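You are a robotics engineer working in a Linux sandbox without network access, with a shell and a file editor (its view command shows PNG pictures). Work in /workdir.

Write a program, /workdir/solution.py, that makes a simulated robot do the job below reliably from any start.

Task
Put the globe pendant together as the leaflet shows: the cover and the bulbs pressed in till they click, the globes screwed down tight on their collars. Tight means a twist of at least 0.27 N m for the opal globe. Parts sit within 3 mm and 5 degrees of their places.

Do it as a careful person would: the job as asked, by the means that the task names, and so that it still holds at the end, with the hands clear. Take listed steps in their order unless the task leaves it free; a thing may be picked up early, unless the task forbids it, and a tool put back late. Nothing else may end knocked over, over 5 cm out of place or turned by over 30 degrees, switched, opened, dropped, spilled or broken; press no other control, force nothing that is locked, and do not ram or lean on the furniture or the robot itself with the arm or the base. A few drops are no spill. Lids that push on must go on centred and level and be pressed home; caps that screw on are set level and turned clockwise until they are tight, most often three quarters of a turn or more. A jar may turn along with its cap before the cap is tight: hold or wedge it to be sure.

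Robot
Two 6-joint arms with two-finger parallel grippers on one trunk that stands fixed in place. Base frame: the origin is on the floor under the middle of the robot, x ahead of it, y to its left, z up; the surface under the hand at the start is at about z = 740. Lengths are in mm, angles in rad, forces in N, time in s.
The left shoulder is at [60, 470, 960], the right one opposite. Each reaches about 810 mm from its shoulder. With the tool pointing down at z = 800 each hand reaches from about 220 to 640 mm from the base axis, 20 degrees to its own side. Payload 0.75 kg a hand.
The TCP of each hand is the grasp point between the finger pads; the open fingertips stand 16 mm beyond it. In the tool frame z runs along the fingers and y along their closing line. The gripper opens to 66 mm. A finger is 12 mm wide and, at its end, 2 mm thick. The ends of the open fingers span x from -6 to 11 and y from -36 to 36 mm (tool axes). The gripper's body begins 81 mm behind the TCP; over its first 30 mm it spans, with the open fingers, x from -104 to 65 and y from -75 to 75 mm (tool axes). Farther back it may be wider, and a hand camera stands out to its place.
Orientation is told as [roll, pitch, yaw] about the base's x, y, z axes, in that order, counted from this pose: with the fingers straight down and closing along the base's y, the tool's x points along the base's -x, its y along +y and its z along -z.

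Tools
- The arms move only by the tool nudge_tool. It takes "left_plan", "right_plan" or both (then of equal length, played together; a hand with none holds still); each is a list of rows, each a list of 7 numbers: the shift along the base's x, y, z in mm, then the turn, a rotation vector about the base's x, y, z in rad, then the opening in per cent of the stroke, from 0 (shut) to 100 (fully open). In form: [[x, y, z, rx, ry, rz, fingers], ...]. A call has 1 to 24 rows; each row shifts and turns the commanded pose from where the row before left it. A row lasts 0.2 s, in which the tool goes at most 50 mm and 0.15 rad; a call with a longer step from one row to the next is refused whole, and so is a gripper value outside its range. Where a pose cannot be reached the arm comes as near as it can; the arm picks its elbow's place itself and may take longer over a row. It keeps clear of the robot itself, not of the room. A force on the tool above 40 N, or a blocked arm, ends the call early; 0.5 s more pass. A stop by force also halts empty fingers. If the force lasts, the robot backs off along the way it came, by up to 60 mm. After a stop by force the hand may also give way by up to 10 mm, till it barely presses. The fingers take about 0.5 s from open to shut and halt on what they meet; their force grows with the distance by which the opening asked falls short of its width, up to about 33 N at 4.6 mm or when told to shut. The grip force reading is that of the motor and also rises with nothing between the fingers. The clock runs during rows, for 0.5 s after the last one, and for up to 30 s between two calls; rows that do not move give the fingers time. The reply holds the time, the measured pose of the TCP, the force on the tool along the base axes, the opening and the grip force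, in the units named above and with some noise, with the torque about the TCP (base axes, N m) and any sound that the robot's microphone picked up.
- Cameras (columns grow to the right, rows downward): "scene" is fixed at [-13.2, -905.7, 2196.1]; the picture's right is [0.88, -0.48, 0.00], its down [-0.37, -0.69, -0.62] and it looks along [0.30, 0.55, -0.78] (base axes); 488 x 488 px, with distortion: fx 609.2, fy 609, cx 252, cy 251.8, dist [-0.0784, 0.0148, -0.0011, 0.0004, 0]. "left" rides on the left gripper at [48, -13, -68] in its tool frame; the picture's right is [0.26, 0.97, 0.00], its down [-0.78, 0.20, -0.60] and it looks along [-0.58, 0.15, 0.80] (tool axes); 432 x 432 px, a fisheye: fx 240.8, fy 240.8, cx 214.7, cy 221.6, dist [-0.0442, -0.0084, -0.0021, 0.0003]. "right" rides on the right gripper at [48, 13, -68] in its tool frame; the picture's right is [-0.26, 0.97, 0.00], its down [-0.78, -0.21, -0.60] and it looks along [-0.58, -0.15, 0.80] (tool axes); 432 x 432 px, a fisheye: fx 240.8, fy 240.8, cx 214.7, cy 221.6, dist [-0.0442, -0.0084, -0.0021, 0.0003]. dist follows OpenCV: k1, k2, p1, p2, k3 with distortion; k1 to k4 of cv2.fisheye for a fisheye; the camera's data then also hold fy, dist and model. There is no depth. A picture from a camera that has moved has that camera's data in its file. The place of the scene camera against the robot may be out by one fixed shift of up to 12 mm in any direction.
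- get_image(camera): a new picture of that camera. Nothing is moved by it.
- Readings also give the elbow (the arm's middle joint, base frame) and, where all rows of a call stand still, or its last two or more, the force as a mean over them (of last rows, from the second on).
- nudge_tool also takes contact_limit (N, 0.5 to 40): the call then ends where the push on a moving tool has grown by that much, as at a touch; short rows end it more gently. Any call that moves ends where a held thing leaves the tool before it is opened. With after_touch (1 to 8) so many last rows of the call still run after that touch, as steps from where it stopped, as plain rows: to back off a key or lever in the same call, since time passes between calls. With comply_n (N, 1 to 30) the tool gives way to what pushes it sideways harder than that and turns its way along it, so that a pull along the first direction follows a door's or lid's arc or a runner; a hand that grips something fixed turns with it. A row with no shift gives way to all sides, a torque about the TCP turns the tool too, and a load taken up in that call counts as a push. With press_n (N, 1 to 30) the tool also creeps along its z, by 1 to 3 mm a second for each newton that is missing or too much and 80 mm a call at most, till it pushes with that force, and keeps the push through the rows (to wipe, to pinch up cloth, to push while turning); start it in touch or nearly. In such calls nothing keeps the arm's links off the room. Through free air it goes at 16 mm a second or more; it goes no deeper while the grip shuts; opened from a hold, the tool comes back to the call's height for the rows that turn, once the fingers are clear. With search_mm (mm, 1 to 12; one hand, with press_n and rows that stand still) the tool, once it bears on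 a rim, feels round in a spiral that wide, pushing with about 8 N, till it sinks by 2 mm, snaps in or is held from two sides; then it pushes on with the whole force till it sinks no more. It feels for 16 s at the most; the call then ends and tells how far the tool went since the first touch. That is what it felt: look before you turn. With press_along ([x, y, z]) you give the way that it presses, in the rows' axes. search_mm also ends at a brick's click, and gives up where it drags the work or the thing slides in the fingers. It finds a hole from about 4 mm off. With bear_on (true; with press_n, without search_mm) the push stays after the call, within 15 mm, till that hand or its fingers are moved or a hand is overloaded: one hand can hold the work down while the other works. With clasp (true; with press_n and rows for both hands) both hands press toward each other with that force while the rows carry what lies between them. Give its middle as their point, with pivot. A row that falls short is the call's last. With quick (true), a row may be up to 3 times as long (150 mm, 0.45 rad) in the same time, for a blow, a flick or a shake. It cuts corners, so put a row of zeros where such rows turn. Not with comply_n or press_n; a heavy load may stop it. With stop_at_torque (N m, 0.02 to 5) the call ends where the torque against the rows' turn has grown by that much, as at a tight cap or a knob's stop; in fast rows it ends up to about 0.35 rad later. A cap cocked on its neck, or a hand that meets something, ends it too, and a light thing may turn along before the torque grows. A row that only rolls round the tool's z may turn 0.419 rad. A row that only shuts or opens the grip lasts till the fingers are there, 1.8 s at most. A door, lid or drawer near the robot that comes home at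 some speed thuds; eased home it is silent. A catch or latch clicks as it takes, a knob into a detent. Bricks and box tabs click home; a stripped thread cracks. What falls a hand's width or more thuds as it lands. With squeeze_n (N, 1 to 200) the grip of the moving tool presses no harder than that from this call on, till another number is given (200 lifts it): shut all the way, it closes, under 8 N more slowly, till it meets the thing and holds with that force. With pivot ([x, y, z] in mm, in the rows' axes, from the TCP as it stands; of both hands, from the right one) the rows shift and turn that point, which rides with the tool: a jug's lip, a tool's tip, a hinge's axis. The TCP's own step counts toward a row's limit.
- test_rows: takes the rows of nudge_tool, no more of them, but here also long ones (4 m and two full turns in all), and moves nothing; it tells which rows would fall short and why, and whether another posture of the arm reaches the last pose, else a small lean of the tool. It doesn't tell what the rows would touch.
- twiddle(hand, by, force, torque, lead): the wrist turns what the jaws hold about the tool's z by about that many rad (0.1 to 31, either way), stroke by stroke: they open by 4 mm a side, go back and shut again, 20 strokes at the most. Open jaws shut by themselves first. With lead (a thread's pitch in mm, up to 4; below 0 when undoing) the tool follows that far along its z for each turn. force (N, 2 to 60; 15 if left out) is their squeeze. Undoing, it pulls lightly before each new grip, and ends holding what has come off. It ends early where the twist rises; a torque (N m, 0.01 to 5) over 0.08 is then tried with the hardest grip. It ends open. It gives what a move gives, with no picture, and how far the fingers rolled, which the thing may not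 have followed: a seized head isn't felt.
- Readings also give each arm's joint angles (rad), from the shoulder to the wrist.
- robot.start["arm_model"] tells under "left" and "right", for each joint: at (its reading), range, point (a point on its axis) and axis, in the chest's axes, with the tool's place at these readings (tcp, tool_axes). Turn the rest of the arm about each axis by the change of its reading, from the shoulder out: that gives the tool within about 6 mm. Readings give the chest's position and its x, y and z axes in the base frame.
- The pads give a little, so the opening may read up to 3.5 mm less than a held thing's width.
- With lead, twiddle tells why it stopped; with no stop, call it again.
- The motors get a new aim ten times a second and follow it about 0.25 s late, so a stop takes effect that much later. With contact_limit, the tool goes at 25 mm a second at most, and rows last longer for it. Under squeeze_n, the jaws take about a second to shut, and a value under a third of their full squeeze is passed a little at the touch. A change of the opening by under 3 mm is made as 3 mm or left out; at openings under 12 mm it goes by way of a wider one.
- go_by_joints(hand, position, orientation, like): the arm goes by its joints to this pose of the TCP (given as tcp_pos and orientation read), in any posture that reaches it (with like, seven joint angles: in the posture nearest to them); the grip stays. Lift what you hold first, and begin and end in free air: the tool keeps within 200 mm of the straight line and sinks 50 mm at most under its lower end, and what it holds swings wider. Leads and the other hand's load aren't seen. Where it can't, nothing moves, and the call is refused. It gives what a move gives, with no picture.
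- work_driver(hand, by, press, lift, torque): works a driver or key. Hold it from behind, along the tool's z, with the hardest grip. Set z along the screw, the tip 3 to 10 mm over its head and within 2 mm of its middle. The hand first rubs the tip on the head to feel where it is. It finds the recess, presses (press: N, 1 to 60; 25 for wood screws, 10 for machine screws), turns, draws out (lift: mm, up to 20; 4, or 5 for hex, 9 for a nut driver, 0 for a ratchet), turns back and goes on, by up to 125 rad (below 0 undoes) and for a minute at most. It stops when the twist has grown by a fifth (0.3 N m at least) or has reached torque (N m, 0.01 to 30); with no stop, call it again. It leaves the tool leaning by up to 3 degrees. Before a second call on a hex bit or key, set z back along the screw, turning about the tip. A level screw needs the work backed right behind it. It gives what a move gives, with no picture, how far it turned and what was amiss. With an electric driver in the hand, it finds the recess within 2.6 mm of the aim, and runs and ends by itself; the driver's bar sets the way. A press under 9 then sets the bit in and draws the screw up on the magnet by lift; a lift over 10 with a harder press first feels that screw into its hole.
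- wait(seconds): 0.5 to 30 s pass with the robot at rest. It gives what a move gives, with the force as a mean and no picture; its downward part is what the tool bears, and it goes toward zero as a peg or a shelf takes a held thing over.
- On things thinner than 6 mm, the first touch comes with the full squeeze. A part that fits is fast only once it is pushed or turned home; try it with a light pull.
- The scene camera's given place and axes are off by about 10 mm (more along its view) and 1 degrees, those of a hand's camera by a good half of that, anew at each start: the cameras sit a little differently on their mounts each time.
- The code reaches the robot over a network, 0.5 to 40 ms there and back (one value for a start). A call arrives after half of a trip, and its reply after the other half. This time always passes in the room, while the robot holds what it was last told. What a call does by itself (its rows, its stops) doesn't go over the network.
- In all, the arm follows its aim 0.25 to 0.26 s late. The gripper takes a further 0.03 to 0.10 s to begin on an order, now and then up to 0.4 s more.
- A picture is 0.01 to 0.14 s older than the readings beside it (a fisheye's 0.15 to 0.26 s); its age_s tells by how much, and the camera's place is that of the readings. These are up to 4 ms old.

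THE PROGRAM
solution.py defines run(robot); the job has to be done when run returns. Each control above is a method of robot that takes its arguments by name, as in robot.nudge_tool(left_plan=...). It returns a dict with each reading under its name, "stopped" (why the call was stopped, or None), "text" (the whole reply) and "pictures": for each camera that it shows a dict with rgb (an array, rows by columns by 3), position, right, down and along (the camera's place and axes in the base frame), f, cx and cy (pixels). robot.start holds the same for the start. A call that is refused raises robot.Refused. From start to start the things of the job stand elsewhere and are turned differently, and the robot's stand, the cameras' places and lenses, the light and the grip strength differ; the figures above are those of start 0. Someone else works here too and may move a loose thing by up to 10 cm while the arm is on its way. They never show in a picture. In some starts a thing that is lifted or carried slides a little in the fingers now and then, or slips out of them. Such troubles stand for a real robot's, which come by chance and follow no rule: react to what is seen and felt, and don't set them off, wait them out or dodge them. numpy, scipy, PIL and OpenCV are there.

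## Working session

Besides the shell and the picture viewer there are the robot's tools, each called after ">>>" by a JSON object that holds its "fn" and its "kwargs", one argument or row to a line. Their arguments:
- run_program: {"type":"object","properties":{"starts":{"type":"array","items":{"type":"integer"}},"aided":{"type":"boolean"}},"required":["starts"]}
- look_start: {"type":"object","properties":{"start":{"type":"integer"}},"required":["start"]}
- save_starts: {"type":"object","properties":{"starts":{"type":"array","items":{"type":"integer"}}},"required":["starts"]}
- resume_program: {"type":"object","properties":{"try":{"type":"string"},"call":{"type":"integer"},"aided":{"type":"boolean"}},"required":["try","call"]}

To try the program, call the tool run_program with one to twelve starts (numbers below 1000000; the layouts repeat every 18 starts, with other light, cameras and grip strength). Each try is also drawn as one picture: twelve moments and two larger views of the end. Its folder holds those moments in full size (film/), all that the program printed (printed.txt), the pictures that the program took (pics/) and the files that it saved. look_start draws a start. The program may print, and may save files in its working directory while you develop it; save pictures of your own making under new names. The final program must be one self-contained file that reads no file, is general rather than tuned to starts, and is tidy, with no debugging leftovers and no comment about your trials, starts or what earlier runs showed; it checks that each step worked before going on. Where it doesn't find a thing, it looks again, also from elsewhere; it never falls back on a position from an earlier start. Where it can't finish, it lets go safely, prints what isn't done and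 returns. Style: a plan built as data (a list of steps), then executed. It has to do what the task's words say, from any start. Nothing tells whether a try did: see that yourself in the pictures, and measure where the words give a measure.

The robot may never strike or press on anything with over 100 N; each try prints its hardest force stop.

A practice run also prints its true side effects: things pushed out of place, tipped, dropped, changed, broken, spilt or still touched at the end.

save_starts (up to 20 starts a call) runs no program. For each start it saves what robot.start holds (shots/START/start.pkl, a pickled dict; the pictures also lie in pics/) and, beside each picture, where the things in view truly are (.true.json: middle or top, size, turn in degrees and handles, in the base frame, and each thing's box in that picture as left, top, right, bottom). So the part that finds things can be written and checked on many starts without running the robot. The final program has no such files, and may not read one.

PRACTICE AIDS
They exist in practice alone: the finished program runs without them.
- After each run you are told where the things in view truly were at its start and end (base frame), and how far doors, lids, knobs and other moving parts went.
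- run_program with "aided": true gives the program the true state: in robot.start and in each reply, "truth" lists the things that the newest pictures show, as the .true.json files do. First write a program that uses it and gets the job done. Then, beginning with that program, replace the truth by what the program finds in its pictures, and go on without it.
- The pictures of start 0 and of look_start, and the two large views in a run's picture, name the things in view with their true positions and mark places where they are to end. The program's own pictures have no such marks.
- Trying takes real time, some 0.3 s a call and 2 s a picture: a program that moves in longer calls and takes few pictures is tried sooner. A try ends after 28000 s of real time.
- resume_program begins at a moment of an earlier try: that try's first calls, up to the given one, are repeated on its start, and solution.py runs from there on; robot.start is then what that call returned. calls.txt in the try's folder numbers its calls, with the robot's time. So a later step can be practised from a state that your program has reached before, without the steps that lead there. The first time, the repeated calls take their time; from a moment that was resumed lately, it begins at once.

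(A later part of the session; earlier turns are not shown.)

```bash
cd /workdir && cat src/e_find.py src/f_world.py
```

```text
# ---------------------------------------------------------------------------------------------- finding things

CELL, CORNER, CELLS = 2.5, np.array([140.0, -720.0]), (290, 590)


def table_grid(height):
    """Points over the whole table, rows along x and columns along y."""
    return np.dstack([np.moveaxis(np.indices(CELLS), 0, -1) * CELL + CORNER, np.full(CELLS, TABLE + height)])


def mean_over(image, reach, region):
    """Each cell's mean over a region round it, given as a test of the offsets x and y."""
    count = int(reach / CELL) + 1
    kernel = np.float32(region(*np.mgrid[-count:count + 1, -count:count + 1] * CELL))
    return cv2.filter2D(np.float32(image), -1, kernel / kernel.sum())


def ring_mean(image, inner, outer):
    return mean_over(image, outer, lambda x, y: (np.hypot(x, y) >= inner) & (np.hypot(x, y) <= outer))


def peaks(score, least, spacing):
    tops = (score >= cv2.dilate(score, np.ones((spacing, spacing), np.uint8))) & (score > least)
    kept = []
    for cell in sorted(map(tuple, np.argwhere(tops)), key=lambda cell: -score[cell]):
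        if all(norm(np.subtract(cell, other)) > spacing / 2 for other in kept):
            kept.append(cell)
    return kept


def doubts(across, height, tilt_by=0.0, spin_by=0.0):
    return np.array([across, across, height, tilt_by * DEG, tilt_by * DEG, spin_by * DEG])


def spot_collars(view):
    grid = table_grid(9)
    brass = view.sample(view.maps["brass"] * view.clear, view.project(grid))
    score = ring_mean(brass, 13, 19) - np.maximum(0.7 * ring_mean(brass, 0, 6), ring_mean(brass, 26, 31))
    for cell in peaks(score, 0.35, 13)[:10]:
        yield Fit([view], collar_outline, frame(grid[cell] - 4.5 * UP), doubts(30, 30), (3, 2, 1.5))


def spot_globes(view):
    depth = cv2.distanceTransform(np.uint8(view.maps["white"] * view.clear > 0.5), cv2.DIST_L2, 5)
    for cell in peaks(depth, 6, 13)[:40]:
        guess = view.at_height(cell[::-1], TABLE + FOOT["globe"])
        radius = view.focal[0] * 30 / norm(guess - view.eye)
        if 0.55 < depth[cell] / radius < 1.3 and radius > 10:
            yield Fit([view], globe_outline, frame(guess), doubts(40, 40), (int(radius / 2), 4, 2, 1.5))


class Sighting:
    """What one picture tells of a thing: its pose before the camera, and how firmly the edges hold it there."""

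    def __init__(self, kind, view, fit):
        self.kind, self.view, self.pose = kind, view, inverse(view.pose) @ fit.pose
        root = np.linalg.qr(np.vstack([fit.equations * (20 / fit.hits) ** 0.25, np.diag([2.5] + [0] * 7)]), "r")
        self.firmness, self.rest = root[1:7, 1:7] @ np.kron(np.eye(2), view.pose[:3, :3]), root[1:7, 7]

    @property
    def place(self):
        return (self.view.pose @ self.pose)[:3, 3]


def sightings_in(view):
    found = []
    for kind, spot in (("collar", spot_collars), ("globe", spot_globes)):
        for fit in spot(view):
            if (fit.support > 0.7 and fit.seen > 0.7 and abs(fit.place[2] - TABLE - FOOT[kind]) < 70
                    and all(norm(fit.place - other.place) > 25 for other in found)):
                found.append(Sighting(kind, view, fit))
    return found


def clusters(sightings, radius):
    groups, rest = [], list(sightings)
    while rest:
        places, kinds = np.array([s.place for s in rest]), np.array([s.kind for s in rest])
        close = (norm((places - places[:, None])[..., :2]) < radius) & (kinds == kinds[:, None])
        groups.append([s for s, member in zip(rest, close[close.sum(1).argmax()]) if member])
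        rest = [s for s in rest if s not in groups[-1]]
    return groups


def calibrate_mount(arm, views):
    """Find how the camera sits on the hand from how it sees the open fingers."""
    nominal = MOUNTS[arm.hand]
    views = [view.altered(pose=nominal, clear=view.lens, maps={"dark": ramp(view.maps["dark"], 0, 0.25)})
             for view in views if view.arm is arm]
    best = max((Fit(views, lambda eye: fingers_outline(eye, views[0].width), frame([0, y, z]), doubts(8, 8, 0.4, 0.4),
                    (25, 12, 6, 3, 2)) for y, z in product((-7, 0, 7), repeat=2)), key=lambda fit: fit.support)
    if best.support < 0.6:
        raise Setback(f"the {arm.hand} camera does not show the fingers")
    mount = inverse(best.pose) @ nominal
    arm.errors[9:] = np.r_[(mount - nominal)[:3, 3], turn_of(mount @ inverse(nominal))]


def calibrate_joints(arms, views, groups):
    """Find the errors of both arms with which the sightings of each thing agree."""
    sightings = [s for group in groups for s in group]
    group_of = np.repeat(np.arange(len(groups)), [len(group) for group in groups])
    seen, firmness, rest, q = (np.array(column) for column in
                               zip(*[(s.pose, s.firmness, s.rest, s.view.q) for s in sightings]))
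    owners = [np.array([s.view.arm is arm for s in sightings]) for arm in arms]
    heights = np.array([TABLE + FOOT.get(group[0].kind, 0) for group in groups])
    leeway = np.array([1.5 if group[0].kind == "globe" else 0.3 for group in groups])
    usual = np.tile(np.r_[np.array([1, 0.5, 0.5, 2.5, 1.5, 3]) * DEG, 4.5, 4.5, 3], 2)
    first = np.array([[*np.median([s.place for s in group], 0), bearing((group[0].view.pose @ group[0].pose)[:, 0])]
                      for group in groups])

    def misfit(x):
        things, expected = x[18:].reshape(-1, 4), np.zeros_like(seen)
        poses = frame(things[:, :3], rot(2, things[:, 3]))[group_of]
        for arm, own, errors in zip(arms, owners, (x[:18] * usual).reshape(2, 9)):
            expected[own] = inverse(arm.pose_at(q[own], errors) @ arm.mount()) @ poses[own]
        twist = expected @ inverse(seen)
        off = np.column_stack([(expected - seen)[:, :3, 3],
                               (twist[:, [2, 0, 1], [1, 2, 0]] - twist[:, [1, 2, 0], [2, 0, 1]]) / 2])
        return np.r_[(np.einsum("nij,nj->ni", firmness, off) + rest).ravel(), (things[:, 2] - heights) / leeway,
                     things[:, 3] - first[:, 3], np.repeat(x[:18] / 4, 16)]

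    guess = np.r_[np.ravel([arm.errors[:9] for arm in arms]) / usual, first.ravel()]
    for loss, scale in (("soft_l1", 2.0), ("cauchy", 2.0)):
        guess = least_squares(misfit, guess, loss=loss, f_scale=scale, x_scale="jac", max_nfev=40).x
    for arm, errors in zip(arms, (guess[:18] * usual).reshape(2, 9)):
        arm.errors[:9] = errors
    for view in views:
        view.locate()
    note("bundle", len(seen), np.median(norm(misfit(guess)[:6 * len(seen)].reshape(-1, 6))).round(2))  # dev
    return [Thing(group[0].kind, frame(x[:3], rot(2, x[3]))) for group, x in zip(groups, guess[18:].reshape(-1, 4))]
def from_above(views, height, image_of):
    """The pictures laid over each other as a map of the table, sharp for what lies at this height."""
    coarse, total, weights = cv2.resize(table_grid(height), None, fx=0.2, fy=0.2), 0, 1e-6
    for view in views:
        fine = cv2.resize(np.float32(np.dstack([view.project(coarse), 300 / norm(coarse - view.eye)])), CELLS[::-1])
        weight = np.atleast_3d(view.sample(view.clear, fine[..., :2]) * fine[..., 2] ** 2)
        total, weights = total + weight * np.atleast_3d(view.sample(image_of(view), fine[..., :2])), weights + weight
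    return np.squeeze(total / weights)


def slab_score(image, solid, spin):
    """How much an oblong of the solid's size stands out from its surroundings."""
    (a, b), c, s = solid[3:5], np.cos(spin), np.sin(spin)

    def band(low, high):
        return mean_over(image, np.hypot(a, b) + 20, lambda x, y: np.abs(
            np.maximum(np.abs(c * x + s * y) - a, np.abs(c * y - s * x) - b) - (low + high) / 2) < (high - low) / 2)

    return np.minimum(band(-a, 0), band(-12, 0)) - band(4, 16)


def find_slabs(views):
    """The canopy, then the holders."""
    image, slabs = from_above(views, 16, lambda view: view.maps["brass"]), []
    grid, spins = table_grid(0), np.arange(0, 180, 6) * DEG
    for kind in ("canopy", "globe holder", "bulb holder"):
        scores = np.dstack([slab_score(image, SOLIDS[kind][0], spin) for spin in spins])
        fits = [Fit(views, OUTLINES[kind], frame(grid[cell], rot(2, spins[scores[cell].argmax()])),
                    doubts(10, 0, 0, 5), (8, 4, 2), lambda pose: Solids([Thing(kind, pose)]))
                for cell in peaks(scores.max(2), 0.15, 15)[:4]]
        best = max(fits, key=lambda fit: fit.sure, default=None)
        if best and best.sure > 0.35:
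            slabs.append(Thing(kind, best.pose))
        elif kind == "canopy":
            raise Setback("the canopy was not found")
    return slabs


def fit_thing(thing, others, views, doubt, reaches=(6, 3, 2), outline=None):
    """Fit a thing's outline, leaving out what it or other things hide."""
    others = [other for other in others if other is not thing]
    return Fit(views, outline or OUTLINES[thing.kind], thing.pose, doubt, reaches,
               lambda pose: Solids([*others, Thing(thing.kind, pose)]))


def calibrate(arms, views):
    """First by the round parts, which show in single pictures, then by these and the slabs together."""
    for arm in arms:
        calibrate_mount(arm, views)
    for view in views:
        view.locate()
    sightings = [sighting for view in views for sighting in sightings_in(view)]
    for radius in (35, 20):
        groups = [group for group in clusters(sightings, radius) if len(group) > 1]
        if len(groups) < 3:
            raise Setback("too few parts were seen")
        things = calibrate_joints(arms, views, groups)
    things += find_slabs(views)
    for _ in range(2):
        groups = []
        for thing in things:
            fits = [(view, fit_thing(thing, things, [view], doubts(5, 5, 0.5, 0.5), (8, 4, 2, 1.5)))
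                    for view in views if norm(view.eye - thing.place) < 600]
            groups.append([Sighting(thing.kind, view, fit) for view, fit in fits if fit.sure > 0.5])
        things = calibrate_joints(arms, views, [group for group in groups if group])


def likely_places(views, kind, solids):
    """Where the map of the table shows a patch of about the part's size and colour."""
    heights = {"globe": (34, 48), "collar": (9, 25), "cover": (16, 34), "bulb": range(10, 60, 8)}[kind]
    scores = []
    for height in heights:
        if kind == "bulb":
            image = from_above(views, height, lambda view: np.dstack([view.colour, view.maps["thing"]]))
            core = ring_mean(image, 0, 5)
            score = 1.5 * core[..., 3] ** 3 * norm(core - ring_mean(image, 10, 15))
        elif kind == "collar":
            image = from_above(views, height, lambda view: view.maps["brass"])
            score = ring_mean(image, 13, 19) - ring_mean(image, 25, 30)
        else:
            material, size = {"globe": ("white", 28), "cover": ("dark", 20)}[kind]
            image = from_above(views, height, lambda view: view.maps[material])
            score = ring_mean(image, 0, size) - 1.5 * ring_mean(image, size + 10, size + 18)
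        likely = score >= min(0.15, score.max())
        score[likely] *= solids.gap(table_grid(height)[likely]) > 5
        scores.append(score)
    scores = np.dstack(scores)
    return [np.r_[CORNER + np.multiply(cell, CELL), TABLE + heights[scores[cell].argmax()]]
            for cell in peaks(scores.max(2), 0.15, 9)[:16 if kind == "bulb" else 8]]


# The ways in which a part can lie: its axes and the height of its middle.
RESTS = {"cover": [(np.eye(3), 10), (rot(0, np.pi / 2), 18), (rot(1, np.pi / 2), 23)], "collar": [(np.eye(3), 4.5)],
         "bulb": [(np.eye(3), 21), (rot(0, np.pi / 2), 7.5)], "globe": [(np.eye(3), 34)]}
SEATS = {"cover": np.array([[0, 0, 26.0]]), "collar": SOCKETS - 12.5 * UP, "bulb": SOCKETS + 12 * UP,
         "globe": SOCKETS + 26 * UP}


class World:
    """What is known of the table: the canopy and the parts fitted to it, the holders and the loose parts."""

    def __init__(self):
        self.canopy, self.holders, self.loose, self.fitted = None, [], [], []
        self.bare, self.usable = np.zeros(CELLS), np.zeros(CELLS)

    def seat(self, kind, number):
        return self.canopy.pose @ frame(SEATS[kind][number])

    def vacant(self, kind):
        return [number for number in range(len(SEATS[kind])) if (kind, number) not in self.fitted]

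    def things(self, but=None):
        fitted = [Thing(kind, self.seat(kind, number)) for kind, number in self.fitted if (kind, number) != but]
        return [thing for thing in [self.canopy, *self.holders, *self.loose, *fitted] if thing and thing is not but]

    def ground(self, place, but=None, radius=3.0):
        """The height of what a foot of this radius would stand on under the place."""
        heights = np.arange(TABLE, max(place[2], TABLE + 1), 0.5)
        points = arc(place * [1, 1, 0], *square_to(UP), radius) + heights[:, None, None] * UP
        return heights[Solids(self.things(but)).gap(points).min(1) < 0.25].max(initial=TABLE)

    def read(self, views):
        self.canopy, *self.holders = find_slabs(views)
        self.loose = []
        self.bare = from_above(views, 0, lambda view: view.maps["table"])
        groups = clusters([sighting for view in views for sighting in sightings_in(view)], 18)
        for kind in ("globe", "cover", "collar", "bulb"):
            if self.vacant(kind):
                places = [np.median([s.place for s in group], 0) for group in groups if group[0].kind == kind]
                self.find_parts(views, kind, places + likely_places(views, kind, Solids(self.things())))
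        explained = np.array([Solids(self.things()).gap(rows) < 25 for rows in np.split(table_grid(10), 10)])
        self.usable = CELL * cv2.distanceTransform(np.uint8((self.bare > 0.5) | np.vstack(explained)), cv2.DIST_L2, 5)

    def ways_to_lie(self, kind, place):
        ground, poses = self.ground(place), []
        for number, (axes, height) in enumerate(RESTS[kind]):
            for spin in np.arange(0, 180 if kind == "cover" else 360 if number else 1, 22.5) * DEG:
                poses.append(frame([*place[:2], ground + height], rot(2, spin) @ axes))
        return poses

    def find_parts(self, views, kind, places):
        doubt = doubts(8, 4, *{"cover": (2, 15), "collar": (3, 0), "bulb": (3, 12), "globe": (0, 0)}[kind])
        choices = [self.ways_to_lie(kind, place) for place in places]
        choices += [[shifted(self.seat(kind, n), rise * UP) for rise in (0, 6, 12)] for n in self.vacant(kind)]
        fits = []
        for poses in choices:
            place = poses[0][:3, 3]
            near = sorted((view for view in views if view.sees(place)), key=lambda view: norm(view.eye - place))
            if kind != "cover":
                near = [view for view in near if view.shows("dark", arc(place, *square_to(UP), 15)).mean() < 0.5]
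            if len(near) > 1:
                rough = max((Fit(near[:4], OUTLINES[kind], pose, doubt, (6, 3, 2)) for pose in poses),
                            key=lambda fit: fit.sure)
                fit = fit_thing(Thing(kind, rough.pose), self.things(), near[:7], doubt, (4, 2, 1.5))
                around = (arc(fit.place, *square_to(UP), 55)[:, :2] - CORNER) / CELL
                fit.sure *= 0.7 + 0.3 * ramp(View.sample(self.bare, around[:, ::-1]).mean(), 0.1, 0.35)
                fits.append(fit)
        self.spare = getattr(self, "spare", {}) | {kind: []}  # dev
        for fit in sorted(fits, key=lambda fit: -fit.sure):
            core = apply(fit.pose, np.outer([-10, 0, 10, 18] if kind == "bulb" else [0], UP))
            if fit.sure > 0.4 and Solids(self.things()).gap(core).min() > 0.5:
                if sum(part.kind == kind for part in self.loose) < len(self.vacant(kind)):
                    self.loose.append(Thing(kind, fit.pose, fit.sure))
                else:  # dev
                    self.spare[kind].append((round(float(fit.sure), 2), fit.place.round().tolist()))  # dev
```

```bash
cd /workdir && cat src/g_plan.py src/z_dev.py exp/s1.py lib.py tp.py build.py par.sh
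```

```text
# ---------------------------------------------------------------------------------------------- planning moves

# place: where the part is held. points: where in the tool that place may lie. lean: how the tool best leans when
# fitting it. rise: how far over its seat it hangs clear of it.
Hold = namedtuple("Hold", "place points lean rise")
HOLDS = {"cover": Hold(2 * UP, [TIP], 45 * DEG, 14), "collar": Hold(0 * UP, [(4, 0, 12)], 15 * DEG, 17),
         "bulb": Hold(9 * UP, [TIP], 25 * DEG, 9), "globe": Hold(0 * UP, [(2, 0, 4), (3, 0, 11)], 40 * DEG, 41)}
Visit = namedtuple("Visit", "cost pose opening way_out")
Move = namedtuple("Move", "cost arm part pick put goal")
HEADINGS = np.arange(0, 360, 10) * DEG
LEAST_GAP = 2.5


def lean_of(pose):
    return np.arctan2(-pose[..., 2, 0], -pose[..., 2, 2])


def awkwardness(arm, q):
    """How badly a posture suits fine work; infinite where the arm cannot take it."""
    cost = (4 * ramp(q[..., 2], 0.9, 0.38) ** 2 + 3 * ramp(q[..., 4], 0.6, 0.2) + ramp(q[..., 4], 1.6, 2.0)
            + 0.4 * np.abs(q[..., 3]) + 0.2 * np.abs(q[..., 5]) + ramp(q[..., 1], 1.1, 1.2))
    return np.where(arm.chain.within(q), cost, np.inf)


class Room:
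    """How much room an arm, and what it holds, has among the things on the table."""

    def __init__(self, arm, things):
        self.arm, self.solids = arm, Solids(things)

    def gap(self, centres, radii):
        return (np.minimum(self.solids.gap(centres), centres[..., 2] - TABLE) - radii).min(-1)

    def hand_gap(self, q, width):
        balls = hand_balls(round(width))
        elbow, wrist, _, tool = self.arm.chain.links(q + self.arm.errors[:6])
        centres = np.concatenate([apply(tool, balls[:, :3]), np.linspace(wrist, elbow, 8, axis=-2)[..., 1:5, :]], -2)
        centres[..., :len(balls), 2] += 7 * (balls[:, 2] > 3)  # the fingertips may come close to what is under them
        return self.gap(centres + self.arm.errors[6:9], np.r_[balls[:, 3], [35] * 4])

    def held_gap(self, q, held):
        balls = part_balls(held.kind)
        return self.gap(apply(self.arm.pose_at(q) @ held.pose, balls[:, :3]), balls[:, 3])

    def visit(self, pose, width, held=None, rise=0.0):
        """The best way to and from a pose: straight up a little, then off at a slant. None if there is no room."""
        q = self.arm.joints(pose)
        if not self.arm.chain.within(q):
            return None
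        upward = unit(UP - pose[2, 1] * pose[:3, 1])
        above = shifted(pose, (rise + 12) * upward)
        climb = self.arm.joints(np.linspace(pose, above, 3))
        if not self.arm.chain.within(climb).all():
            return None
        closed = self.hand_gap(climb, width).min()
        if closed < LEAST_GAP:
            return None
        for opening in np.minimum(width + np.array([16, 11, 7]), STROKE):
            least = min(closed, self.hand_gap(climb, opening).min())
            if least > (opening - width) / 2:
                break
        visits = []
        for slant in (0, 0.5, -0.5, 1.0, -1.0) if least > LEAST_GAP else ():
            end = shifted(above, 65 * turn(slant * pose[:3, 1]) @ upward)
            path = self.arm.joints(np.linspace(above, end, 6))
            if self.arm.chain.within(path).all():
                gaps = self.hand_gap(path, opening)
                if held:
                    gaps = np.minimum(gaps, self.held_gap(path, held) + 4)
                gap = min(least, (gaps - np.linspace(0, 5, 6)).min())
                if gap > LEAST_GAP:
                    cost = awkwardness(self.arm, q) + 5 * ramp(gap, 9, 2) ** 2 + ramp(gaps[-1], 25, 0)
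                    visits.append(Visit(cost, pose, opening, [above, end]))
                    if gap == least and gaps[-1] > 25:
                        break
        return min(visits, key=lambda visit: visit.cost, default=None)

    def route(self, goal, width, held=None):
        """Joint angles from here to the goal, with the arm raised on the way as much as it must be."""
        start, best = self.arm.q, (-np.inf, None)
        for lift, fold in [(0, 0), *product((0.1, 0.2, 0.32, 0.45, 0.6), (0, 0.6, 1.1))]:
            raised = np.clip(np.array([start, goal]) + lift * np.array([0, -1, fold, 0, 0, 0]), Chain.LOW, Chain.HIGH)
            path = np.vstack([np.linspace(a, b, int(np.abs(b - a).max() / 0.03) + 2)[1:]
                              for a, b in zip([start, *raised], [*raised, goal])])
            gaps = self.hand_gap(path, width)
            if held:
                gaps = np.minimum(gaps, self.held_gap(path, held))
            places = self.arm.pose_at(path)[:, :3, 3]
            wanted = np.minimum(28, np.minimum(*(gaps[k] - 3 + 0.25 * norm(places - places[k]) for k in (0, -1))))
            best = max(best, ((gaps - wanted).min(), path), key=lambda pair: pair[0])
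            if best[0] >= 0:
                break
        if best[0] < -15:
            raise Setback(f"the {self.arm.hand} arm has no clear way")
        return best[1]


def grips_on(part):
    """Poses of the tool that hold a part, each with the width that it spans and a cost of its own."""
    if part.kind == "cover":
        lines = [(side * part.pose[:3, k], width, 0) for k, width in enumerate((46, 36)) for side in (1, -1)
                 if abs(part.pose[2, k]) < 0.5]
    else:
        width = {"collar": 42, "bulb": 15, "globe": 60}[part.kind]
        level = [rot(2, heading)[1] for heading in HEADINGS]
        lines = [(way, width, 0) for way in level if part.kind == "globe" or abs(way @ part.axis) < 0.06]
        if tilt(part.pose) > 3 * DEG:
            lines += [(side * turn(roll * part.axis) @ unit(np.cross(UP, part.axis)), width, 8 * abs(roll))
                      for side, roll in product((1, -1), (0, 0.3, -0.3))]
    hold, balls = HOLDS[part.kind], part_balls(part.kind)
    floor = (apply(part.pose, balls[:, :3])[:, 2] - balls[:, 3]).min() + 1.5
    grips = []
    for (way, width, cost), (rank, point) in product(lines, enumerate(hold.points)):
        down = unit(way[2] * way - UP)
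        axes = np.column_stack([np.cross(way, down), way, down]) @ rot(1, np.arange(-60, 51, 5) * DEG)
        poses = pinned(apply(part.pose, hold.place), axes, point)
        tips = apply(poses, [p for side in (1, -1) for p in finger_section(15.7, width + 10, side)])
        poses[:, 2, 3] += np.maximum(floor - tips[..., 2].min(1), 0)
        grips += [(pose, width, cost + 2 * rank + 0.5 * abs(lean_of(pose))) for pose in poses]
    return grips


def plan_move(arms, world, part, goals, surcharges, fitting):
    """The easiest way to carry a part to one of the goals with one grip, or None."""
    grips, best = grips_on(part), None
    if not grips or not len(goals):
        return None
    picks, widths, costs = (np.array(column) for column in zip(*grips))
    puts = np.array(goals) @ inverse(part.pose) @ picks[:, None]
    extra = np.array(surcharges) + np.where(np.abs(puts[..., 2, 1]) < 0.33, 6 * np.abs(puts[..., 2, 1]), np.inf)
    if fitting:
        extra += np.where(lean_of(puts) > -0.2, 3 * np.abs(lean_of(puts) - HOLDS[part.kind].lean), np.inf)
    else:
        extra += np.abs(lean_of(puts) - HOLDS[part.kind].lean)
    for arm in arms:
        room, visits = Room(arm, world.things(part)), {}

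        def visit(pose, k, rise):
            key = np.round(pose * [30, 30, 30, 0.5]).astype(int).tobytes()
            if key not in visits:
                visits[key] = room.visit(pose, widths[k], Thing(part.kind, inverse(picks[k]) @ part.pose), rise)
            return visits[key]

        least = (costs + awkwardness(arm, arm.joints(picks)))[:, None] + extra + awkwardness(arm, arm.joints(puts))
        for k, g in zip(*np.unravel_index(np.argsort(least, axis=None), least.shape)):
            if least[k, g] >= (best.cost - 0.3 if best else np.inf) or len(visits) > (300 if best else 1200):
                break
            if (pick := visit(picks[k], k, 0)) and (put := visit(puts[k, g], k, fitting * HOLDS[part.kind].rise)):
                cost = costs[k] + extra[k, g] + pick.cost + put.cost
                if not best or cost < best.cost:
                    best = Move(cost, arm, part, pick, put, goals[g])
    return best


def plan_fitting(arms, world, part, seat):
    spins = (0, np.pi) if part.kind in ("cover", "bulb") else HEADINGS - bearing(seat[:, 0])
    return plan_move(arms, world, part, seat @ frame(axes=rot(2, spins)), np.zeros(len(spins)), True)


def free_places(arms, world, part):
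    """Bare places on the table, best those with room round them where both arms reach; and their costs."""
    grid, usable = table_grid(10)[::4, ::4], world.usable[::4, ::4]
    gap = np.minimum(Solids(world.things(part)).gap(grid, 100), usable)
    reach = np.max([norm((grid - arm.chain.shoulder)[..., :2]) for arm in arms], 0)
    cost = 4 * ramp(gap, 90, 35) ** 2 + np.maximum(reach - 540, 0) / 40 + np.abs(grid[..., 0] - 330) / 100
    cells = peaks(np.where(gap > 38, -cost, -99), -50, 5)[:6]
    return [(grid[cell] - 10 * UP, cost[cell]) for cell in cells]


def plan_parking(arms, world, part, upright=True):
    """Set a part on a free place: upright and best turned as its seat is, or else lying with its top outward."""
    wanted = 0 if upright else 80 * DEG if part.kind == "globe" else 90 * DEG
    axes = turn((wanted - tilt(part.pose)) * unit(np.cross(UP, part.axis))) @ part.pose[:3, :3]
    balls = part_balls(part.kind)
    height = (balls[:, 3] - balls[:, :3] @ axes[2]).max()
    if not upright:
        off = np.abs(wrap(HEADINGS + bearing(axes[:, 2]))) / 3
    elif part.kind in ("cover", "bulb"):
        off = np.abs(wrap(HEADINGS + bearing(axes[:, 0]) - bearing(world.canopy.pose[:, 0]), np.pi))
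    else:
        off = 0 * HEADINGS
    pairs = list(product(free_places(arms, world, part), zip(HEADINGS, 3 * ramp(off, 0.15, 0.8))))
    return plan_move(arms, world, part,
                     [frame(place + height * UP, rot(2, spin) @ axes) for (place, _), (spin, _) in pairs],
                     [first + second for (_, first), (_, second) in pairs], False)


def plan_vantage(arms, world, place, distance, lean, shunned=()):
    """An arm and a visit from which its camera sees a place past the fingertips, from another side than before."""
    headings, leans, distances = np.reshape(
        np.meshgrid(HEADINGS, np.arange(-10, 61, 10) * DEG, distance + np.array([0, 30, 70])), (3, -1))
    axes = tool_axes(headings, leans)
    poses = frame(place + 5 * axes[..., 0] - distances[:, None] * axes[..., 2], axes)
    extra = 6 * np.abs(leans - lean) + (distances - distance) / 30
    for eye in shunned:
        extra += 4 * ramp(np.abs(wrap(headings - bearing(place - eye))), 60 * DEG, 0)
    others = Solids([thing for thing in world.things() if norm(thing.place - place) > 3])
    best = (np.inf, None, None)
    for arm in arms:
        room, least = Room(arm, world.things()), extra + awkwardness(arm, arm.joints(poses))
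        for k in np.argsort(least):
            if least[k] >= best[0]:
                break
            if room.hand_gap(arm.joints(poses[k]), STROKE) > 12 and (visit := room.visit(poses[k], STROKE)):
                hidden = others.hides(place + np.outer([-17, -8, 0, 10], UP), (poses[k] @ arm.mount())[:3, 3])
                best = min(best, (visit.cost + extra[k] + 3 * hidden.sum(), arm, visit), key=lambda b: b[0])
    return best[1:]


def plan_strokes(arms, world, number):
    """The arm, lean and first and last heading with which the fingers can turn a globe farthest in one go."""
    centre, best = world.seat("globe", number)[:3, 3] + 2 * UP, (0, None)
    for arm, lean in product(arms, np.arange(0, 66, 5) * DEG):
        room = Room(arm, world.things(("globe", number)))
        headings = bearing(centre - arm.chain.shoulder) + np.arange(140, -141, -4) * DEG
        q = arm.joints(pinned(centre, tool_axes(headings, lean), HOLDS["globe"].points[0]))
        fine = arm.chain.within(q) & (q[:, 2] > 0.52) & (q[:, 4] > 0.3)
        if fine.any():
            fine[fine] = room.hand_gap(q[fine], STROKE) > 7
        ends = np.flatnonzero(np.diff(np.r_[0, fine, 0]))
        for first, last in zip(headings[ends[::2]], headings[ends[1::2] - 1]):
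            if first - last > best[0]:
                ways = [room.visit(pinned(centre, tool_axes(heading, lean), HOLDS["globe"].points[0]), 60)
                        for heading in (first, (first + last) / 2)]
                if any(ways):
                    best = (first - last, (arm, lean, first, last, ways[0] or ways[1]))
    return best[1] if best[0] > 15 * DEG else None


# ---- development recorder (not in the final program)
import pickle as _pickle, time as _time, traceback as _tb
_inner_run = run
EVENTS = []


class _Rec:
    def __init__(self, robot):
        self._r = robot; self.start = robot.start; self.Refused = robot.Refused
        self.log = [("start", {}, robot.start, 0)]

    def __getattr__(self, name):
        f = getattr(self._r, name)
        def call(**kw):
            t = _time.time()
            try:
                r = f(**kw)
            except self.Refused as e:
                self.log.append((name, kw, {"refused": str(e)}, _time.time() - t)); raise
            self.log.append((name, kw, r, _time.time() - t))
            return r
        return call


def run(robot):
    global REC
    REC = _Rec(robot)
    t, c = _time.time(), _time.process_time()
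    try:
        _inner_run(REC)
    except Exception:
        print(_tb.format_exc())
    finally:
        with open("log.pkl", "wb") as f:
            _pickle.dump(REC.log, f)
        with open("events.pkl", "wb") as f:
            _pickle.dump(EVENTS, f)
        n = sum(e[0] == "get_image" for e in REC.log)
        print("real %.0f s, cpu %.0f s, %d calls, %d pics (%.0f s)" % (_time.time() - t, _time.process_time() - c, len(REC.log) - 1, n, sum(e[3] for e in REC.log if e[0] == "get_image")))
def run(robot):
    A={h:Arm(robot,h) for h in HANDS}
    P=[(270,500,-80,-10),(310,60,0,-10),(420,110,-30,20),(350,230,-20,-20),(560,230,-70,5),(595,380,-80,-10),(610,480,-20,0),(560,470,-110,-20),(400,480,10,-15),(300,420,50,-10)]
    def go(a,p):
        x,y,hd,le=p; q=a.joints(frame([x,a.side*y,965],tool_axes(a.side*hd*DEG,le*DEG)))
        a.follow(np.linspace(a.q,q,30)[1:]); EVENTS.append(('go',q,a.q,a.lag))
    for a in A.values(): go(a,P[-1])
    for a in A.values():
        for p in P: go(a,p); a.look()
import pickle,sys,glob,time,json,os
EVENTS=[]
def note(*a): pass
for _f in sorted(glob.glob('/workdir/src/[a-y]_*.py')):
    exec(compile(open(_f).read(),_f,'exec'))
from mont import mont
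np.set_printoptions(precision=1,suppress=True,linewidth=180)
KIND={'pendant canopy':'canopy','globe holder':'globe holder','brass collar':'collar','bulb holder':'bulb holder','opal globe':'globe','terminal cover':'cover','capsule bulb':'bulb'}
def load(d): return pickle.load(open(f'/workdir/runs/{d}/log.pkl','rb'))
def events(d): return pickle.load(open(f'/workdir/runs/{d}/events.pkl','rb'))
def pics(L):
    for i,(n,kw,r,_) in enumerate(L):
        if 'clock' in r: last=r
        if n=='get_image': yield i,kw['camera'],r['pictures'][kw['camera']],last
def truths(L):
    T={}
    for n,kw,r,_ in L:
        for t in r.get('truth',[]): T[(t['name'],tuple(t['centre']))]=t
    return list(T.values())
class Fake:
    class Refused(Exception): pass
    def __init__(s,start): s.start=start
def arms(L): return {h:Arm(Fake(L[0][2]),h) for h in HANDS}
def views(L,A,sel=None):
    out=[]
    for i,h,p,last in pics(L):
        if sel is not None and i not in sel: continue
        A[h].read(last); v=View(p,A[h]); v.i=i; v.truth=last.get('truth'); out.append(v)
    return out
def draw(view,fits,z=3,crop=None,size=None,mask=False):
    im=view.rgb[...,::-1].copy()
    if mask: im[view.clear<.5,2]//=2; im[view.clear<.5,2]+=90
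    im=cv2.resize(im,None,fx=z,fy=z,interpolation=cv2.INTER_CUBIC)
    allp=[]
    for f in fits:
        o=0
        for v,a in zip(f.views,f.marks):
            if v is view:
                allp.append(a)
                for k,p in enumerate(a):
                    c=[(255,0,255),(0,0,255),(0,200,0)][f.state[o+k]]
                    cv2.circle(im,tuple(np.round(((p+.5)*z-.5)*4).astype(int)),4,c,-1,cv2.LINE_AA,2)
            o+=len(a)
    if crop and allp:
        P=np.clip(np.concatenate(allp),0,431); c=(P.min(0)+P.max(0))/2; r=(P.max(0)-P.min(0)).max()/2+crop
        im=cv2.getRectSubPix(im,(int(2*r*z),)*2,tuple(map(float,c*z)))
    if size: im=cv2.resize(im,(size,size),interpolation=cv2.INTER_AREA)
    return im
def align(P,Q):
    P,Q=np.array(P),np.array(Q); a,b=P[:,:2]-P[:,:2].mean(0),Q[:,:2]-Q[:,:2].mean(0)
    th=np.arctan2((a[:,0]*b[:,1]-a[:,1]*b[:,0]).sum(),(a*b).sum()); R=rot(2,th)
    return frame(np.r_[(Q.mean(0)-R@P.mean(0))[:2],0],R)
def tnear(TR,kind,p): return min([t for t in TR if KIND.get(t['name'])==kind],key=lambda t:norm(np.array(t['centre'][:2])-p[:2]))
def surveyed(s):
    L=load(f'008_start{s}'); A=arms(L)
    for a,e in zip(A.values(),pickle.load(open(f'/workdir/runs/008_start{s}/err.pkl','rb'))): a.errors=e
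    return list(A.values()),views(L,A),truths(L)
def world(s):
    TH,bare=pickle.load(open(f'/workdir/runs/008_start{s}/world.pkl','rb')); W=World(); TH=[Thing(*t) for t in TH]
    W.canopy,W.holders,W.loose,W.bare=TH[0],TH[1:3],TH[3:],bare; return W
from lib import *
TT=pickle.load(open('truth.pkl','rb')); st=pickle.load(open('shots/0/start.pkl','rb'))
def tw(s):
    W=World(); rng=np.random.default_rng(s)
    for t in TT[s]:
        k=KIND.get(t['name']); p=np.array(t['centre']); R=rot(2,t['yaw']*DEG)
        if not k: continue
        if k in('collar','globe'): R=np.eye(3)
        if t['tilt']>3: R=rot(2,rng.uniform(0,7))@rot(0,t['tilt']*DEG)@rot(2,rng.uniform(0,7))
        if k=='globe': p=p+2*R[:,2]
        if k=='collar': p[2]+=.5
        if k in FOOT: W.loose.append(Thing(k,frame(p,R)))
        elif k=='canopy': W.canopy=Thing(k,frame([*p[:2],740],R))
        else: W.holders.append(Thing(k,frame([*p[:2],740],R)))
    g=table_grid(0); W.usable=np.minimum(g[...,0]-170,600-abs(g[...,1])); return W
def d(m): return f'{m.arm.hand[0]}{lean_of(m.pick.pose)/DEG:.0f}/{m.cost:.1f}'
def go(W,m):
    a=m.arm; R=Room(a,W.things(m.part))
    try:
        a.q=a.joints(frame([300,a.side*420,965],tool_axes(0))); a.q=R.route(a.joints(m.pick.way_out[-1]),66)[-1]
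        R.route(a.joints(m.put.way_out[-1]),40,Thing(m.part.kind,inverse(m.pick.pose)@m.part.pose))
    except Setback: return '!ROUTE'
    return ''
if __name__=='__main__':
 for s in map(int,sys.argv[1:]):
    W=tw(s); AR=[Arm(Fake(st),h) for h in HANDS]; t0=time.time(); o=f'{s}:'
    for k in FOOT:
        o+=f' |{k[:2]}'
        for n in range(len(SEATS[k])):
            seat=W.seat(k,n)
            for it in range(5):
                parts=sorted([t for t in W.loose if t.kind==k],key=lambda t:-t.place[1]*np.sign(seat[1,3]))
                ms=[m for t in parts if (m:=plan_fitting(AR,W,t,seat))]
                if ms:
                    m=min(ms,key=lambda m:max(m.cost,5)); o+=' '+d(m)+go(W,m); W.loose.remove(m.part); W.fitted.append((k,n)); break
                opts=[(t,True,'S') for t in parts]+[(t,False,'L') for t in parts if tilt(t.pose)>.5]+[(u,True,'B') for t in parts for u in sorted(W.loose,key=lambda u:norm(u.place-t.place))[1:] if norm(u.place-t.place)<130]
                for t,up,tag in opts:
                    if m:=plan_parking(AR,W,t,up): o+=f' [{tag}{d(m)}{go(W,m)}]'; t.pose=m.goal; break
                else: o+=' FAIL'; break
            if k=='globe':
                p=plan_strokes(AR,W,n); o+=f'({p[1]/DEG:.0f}:{(p[2]-p[3])/DEG:.0f})' if p else '(NONE)'
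    print(o,'t%.0f'%(time.time()-t0),flush=True)
import sys,glob,os
args=sys.argv[1:]
final='final' in args
if final or not args or args[0]=='all':
    extra=[a for a in args if a not in('final','all')]
    args=[os.path.basename(f)[:-3] for f in sorted(glob.glob('src/[a-y]_*.py'))]+extra+([] if final else ['z_dev'])
out=''
for f in args:
    t=open(f if '/' in f else f'src/{f}.py').read()
    if final: t='\n'.join(l for l in t.split('\n') if not l.endswith('# dev'))
    out+=('\n\n' if out else '')+t.strip('\n')+'\n'
open('solution.py','w').write(out)
compile(out,'solution.py','exec')
export OMP_NUM_THREADS=1 OPENBLAS_NUM_THREADS=1
python3 $1 ${2:-0 1 2 3 4} > o1 2>&1 & python3 $1 ${3:-5 6 7 8} > o2 2>&1; wait; cat o1 o2
```

```bash
cd /workdir && cat exp/e3.py; ls start0/pics
```

```text
def run(robot):
    rig,s,TR=setup(robot); L,R=rig.arms['left'],rig.arms['right']; C=cpose(TR); cy=np.arctan2(C[1,0],C[0,0])
    def last(): return REC.log[-1][2]
    def ex(): return ' | '.join(l for l in last()['text'].split('\n') if not l.startswith(('left','right','chest','clock')))
    def st(tag,a,name):
        t=near(last()['truth'],name,apply(a.pose,[0,0,10])); c=cpose(last()['truth'])
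        print(tag,'z %.1f'%a.pose[2,3],'w',a.width,'F',a.force,'M',a.moment.tolist(),'obj',apply(inverse(c),t['centre']),t['yaw'],t['tilt'],ex()); return t
    def pick(a,T,op,name,sq=200,up=90):
        jm(a,frame([*T[:2,3],900],T[:3,:3])); a.opening=op; a.glide(shifted(T,[0,0,45])); a.settle(shifted(T,[0,0,42]),across=.8); robot.get_image(camera='scene')
        a.glide(shifted(T,[0,0,1]),speed=60); a.settle(T,across=.8); a.grip(0,sq)
        a.glide(shifted(T,[0,0,up])); t=st('lifted',a,name); return apply(inverse(a.pose),t['centre']),t
    def over(a,T,h=3):
        a.glide(frame([*a.pose[:2,3],920],a.pose[:3,:3])); jm(a,frame([*T[:2,3],max(915,T[2,3]+15)],T[:3,:3]))
        a.glide(shifted(T,[0,0,h+5]),speed=60); a.settle(shifted(T,[0,0,h]))
    def head(a,p,lean,pt):
        best=None
        for d in range(-70,71,5):
            Rg=tool_axes(az(a,p)+d*DEG,lean); q=a.reach(at(p,Rg,pt))
            if q is not None and q[4]>0.45 and a.reach(shifted(at(p,Rg,pt),[0,0,170])) is not None and (best is None or abs(d)<best[0]): best=abs(d),Rg
        return best[1]
    def push(a,T,F,pt,dz=0):
        z=apply(a.pose,pt)[2]-apply(T,pt)[2]
        a.glide(shifted(T,[0,0,z-dz]),speed=25,load=np.array([0,0,-F,0,0,0.]),point=pt)
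    def collar(a,p,sock,lean,test=False):
        t=near(TR,'collar',p); p=[*t['centre'][:2],746 if lean else 744.5]; pt=[5,0,12.5] if lean else [3,0,12.5]
        h,t=pick(a,at(p,head(a,p,lean,pt),pt),56,'collar')
        T=at(sock+[0,0,4.5],tool_axes(az(a,sock),lean),h); over(a,T); st('hover',a,'collar'); robot.get_image(camera=a.hand)
        if test:
            for d in ([3,0],[2,0],[1,0],[0,3],[0,2],[0,1]):
                U=shifted(T,[*d,0]); a.settle(shifted(U,[0,0,2]),h); st(f'off {d}',a,'collar'); push(a,U,1.5,h,5); st('   down',a,'collar'); a.glide(shifted(U,[0,0,8]),speed=40)
            a.settle(shifted(T,[0,0,2]),h)
        for k in range(6): push(a,T,0,h,4.5); st('down',a,'collar')
        a.grip(56); a.glide(shifted(a.pose,[0,0,50])); st('left',a,'collar')
    def globe(a,p,sock,lean,first,last_,step,strokes):
        t=near(TR,'globe',p); p=[*t['centre'][:2],774]; pt=[1,0,6]
        h,t=pick(a,at(p,head(a,p,lean,pt),pt),66,'globe'); h=h+a.pose[2,:3]*2
        T=at(sock+[0,0,34],tool_axes(az(a,sock),lean),h); over(a,T); st('hover',a,'globe'); robot.get_image(camera=a.hand)
        for k in range(4): push(a,T,0,h,4); t=st('down',a,'globe')
        for n in range(strokes):
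            c=apply(cpose(last()['truth']),apply(inverse(C),sock)); c[2]=t['centre'][2]+2
            P=lambda d:at(c,tool_axes(az(a,sock)+d*DEG,lean),pt)
            now=wrap(np.arctan2(-a.pose[0,1],a.pose[1,1])-az(a,sock))/DEG
            a.grip(66); a.glide(*[P(d) for d in np.linspace(now,first,12)]); a.settle(P(first),pt,across=.6); st('back',a,'globe'); a.grip(0); st('grip',a,'globe')
            for d in np.arange(first-step,last_-1,-step):
                a.glide(*[P(e) for e in np.linspace(d+step,d,4)[1:]],load=np.array([0,0,-3,0,0,0.]),point=pt)
                now=wrap(np.arctan2(-a.pose[0,1],a.pose[1,1])-az(a,sock))/DEG
                t=st(f'{n} {d} lag {now-d:.1f}',a,'globe')
                if now-d>(8 if lean==0 else 14): break
            if now-d>(8 if lean==0 else 14): break
        a.glide(P(now),speed=60); st('eased',a,'globe'); a.glide(a.pose,speed=25,load=np.array([0,0,5,0,0,0.])); st('pull',a,'globe'); a.glide(a.pose,speed=25)
        a.grip(66); a.glide(shifted(a.pose,-45*a.pose[:3,2])); robot.get_image(camera=a.hand); st('left',a,'globe')
    if s==13:
        robot.get_image(camera='scene')
        for a,x in ((R,150),(L,-150)):
            p=apply(cpose(last()['truth']),[x,0,28]); T=at(p,tool_axes(0,45*DEG),[3,0,8])
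            jm(a,shifted(T,[-50,0,130])); a.opening=50; a.glide(shifted(T,[-50,0,20])); a.glide(T,speed=60); a.settle(T,across=1); a.grip(0); st('grip',a,'canopy'); robot.get_image(camera=a.hand)
            for k in range(1,10):
                a.glide(shifted(T,[-10*k,0,0]),speed=40,load=np.array([-8.,0,0,0,0,0])); print(k,a.pose[:3,3]-T[:3,3],a.force,near(last()['truth'],'canopy',[0,0])['centre'],ex())
            a.glide(a.pose,speed=40); a.grip(50); a.glide(shifted(a.pose,[-50,0,30])); a.glide(shifted(a.pose,[0,0,130])); jm(a,frame([250,400*SIDE[a.hand],980],tool_axes(0)))
    if s==0:
        jm(R,frame([250,-400,980],tool_axes(0))); sock=apply(C,[-150,0,92])
        collar(L,[305,156],sock,0); globe(L,[383,133],sock,0,135,-135,22.5,5)
    if s==6:
        jm(R,frame([250,-400,980],tool_axes(0))); sock=apply(C,[-60,0,127])
        collar(L,[459,105],sock,42*DEG); globe(L,[643,215],sock,52*DEG,36,-36,24,14)
    if s==8:
        jm(R,frame([250,-400,980],tool_axes(0)))
        t=near(TR,'cover',[0,0]); hd=(t['yaw']-90)*DEG
        h,t=pick(L,at([*t['centre'][:2],752],tool_axes(hd,50*DEG),[3,0,10]),62,'cover')
        T=at(apply(C,[0,0,40]),tool_axes(cy+np.pi/2,50*DEG),h)
        jm(L,shifted(T,[-70,0,70])); L.glide(shifted(T,[0,0,10]),speed=60); L.settle(shifted(T,[0,0,3]),h); st('hover',L,'cover'); robot.get_image(camera='left')
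        for d in ([3,0],[2,0],[1,0],[0,3],[0,2],[0,1]):
            U=shifted(T,[*d,0]); L.settle(shifted(U,[0,0,2]),h); st(f'off {d}',L,'cover'); push(L,U,1,h,5); st('   down',L,'cover'); L.glide(shifted(U,[0,0,8]),speed=40)
        L.settle(shifted(T,[0,0,2]),h)
        for k in range(4): push(L,T,0,h,5); st('down',L,'cover')
        for F in (3,6,9,12,15,18,21,24): push(L,T,F,h); st(f'F{F}',L,'cover')
        robot.get_image(camera='left'); push(L,T,0,h); push(L,T,-4,h); st('pull',L,'cover'); L.glide(L.pose,speed=30); L.grip(56); L.glide(shifted(L.pose,[-50,0,50])); robot.get_image(camera='left'); st('left',L,'cover')
    if s==1:
        jm(L,frame([250,400,980],tool_axes(0)))
        t=near(TR,'bulb',[625,-412]); sock=apply(C,[150,0,92])
        h,t=pick(R,at([*t['centre'][:2],770],tool_axes((t['yaw']+90)*DEG,20*DEG),[3,0,10]),40,'bulb')
        h=h-R.pose[2,:3]*21; P=lambda d:at(sock+[d[0],d[1],0],tool_axes(d[2]*DEG,20*DEG),h); T=P([0,0,0]); over(R,T); robot.get_image(camera='right')
        for d in ([3,0,0],[2,0,0],[1,0,0],[0,0,0],[-1,0,0],[-2,0,0],[-3,0,0],[0,3,0],[0,2,0],[0,1,0],[0,-1,0],[0,-2,0],[0,0,6],[0,0,12],[0,0,20]):
            U=P(d); R.glide(shifted(U,[0,0,5]),speed=60); R.settle(shifted(U,[0,0,2]),h,height=1); p0=apply(R.pose,h)-sock; push(R,U,1.5,h,5); print(d,p0,apply(R.pose,h)-sock,R.force,ex())
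            if d[0]==3 or d[1]==2: robot.get_image(camera='right')
            R.glide(shifted(U,[0,0,9]),speed=40)
        R.settle(shifted(T,[0,0,2]),h)
        for k in range(3): push(R,T,0,h,4); st('down',R,'bulb')
        for F in (3,6,9,12,15,18,21,24): push(R,T,F,h); st(f'F{F}',R,'bulb')
        robot.get_image(camera='right'); push(R,T,0,h); push(R,T,-4,h); st('pull',R,'bulb'); R.glide(R.pose,speed=30); R.grip(40); R.glide(shifted(R.pose,[0,0,40])); robot.get_image(camera='right'); st('left',R,'bulb')
    if s==4:
        jm(L,frame([250,400,980],tool_axes(0)))
        collar(R,[447,-11],apply(C,[60,0,127]),35*DEG,True)
        jm(R,frame([330,-90,990],tool_axes(0))); R.grip(66)
        jm(L,frame([300,120,1030],tool_axes(-80*DEG,60*DEG)))
        for k in range(-6,7):
            jm(R,frame([330,-90,990],tool_axes((55+26*k)*DEG))); robot.get_image(camera='left')
000_left.json
000_left.png
000_right.json
000_right.png
000_scene.json
000_scene.png
```

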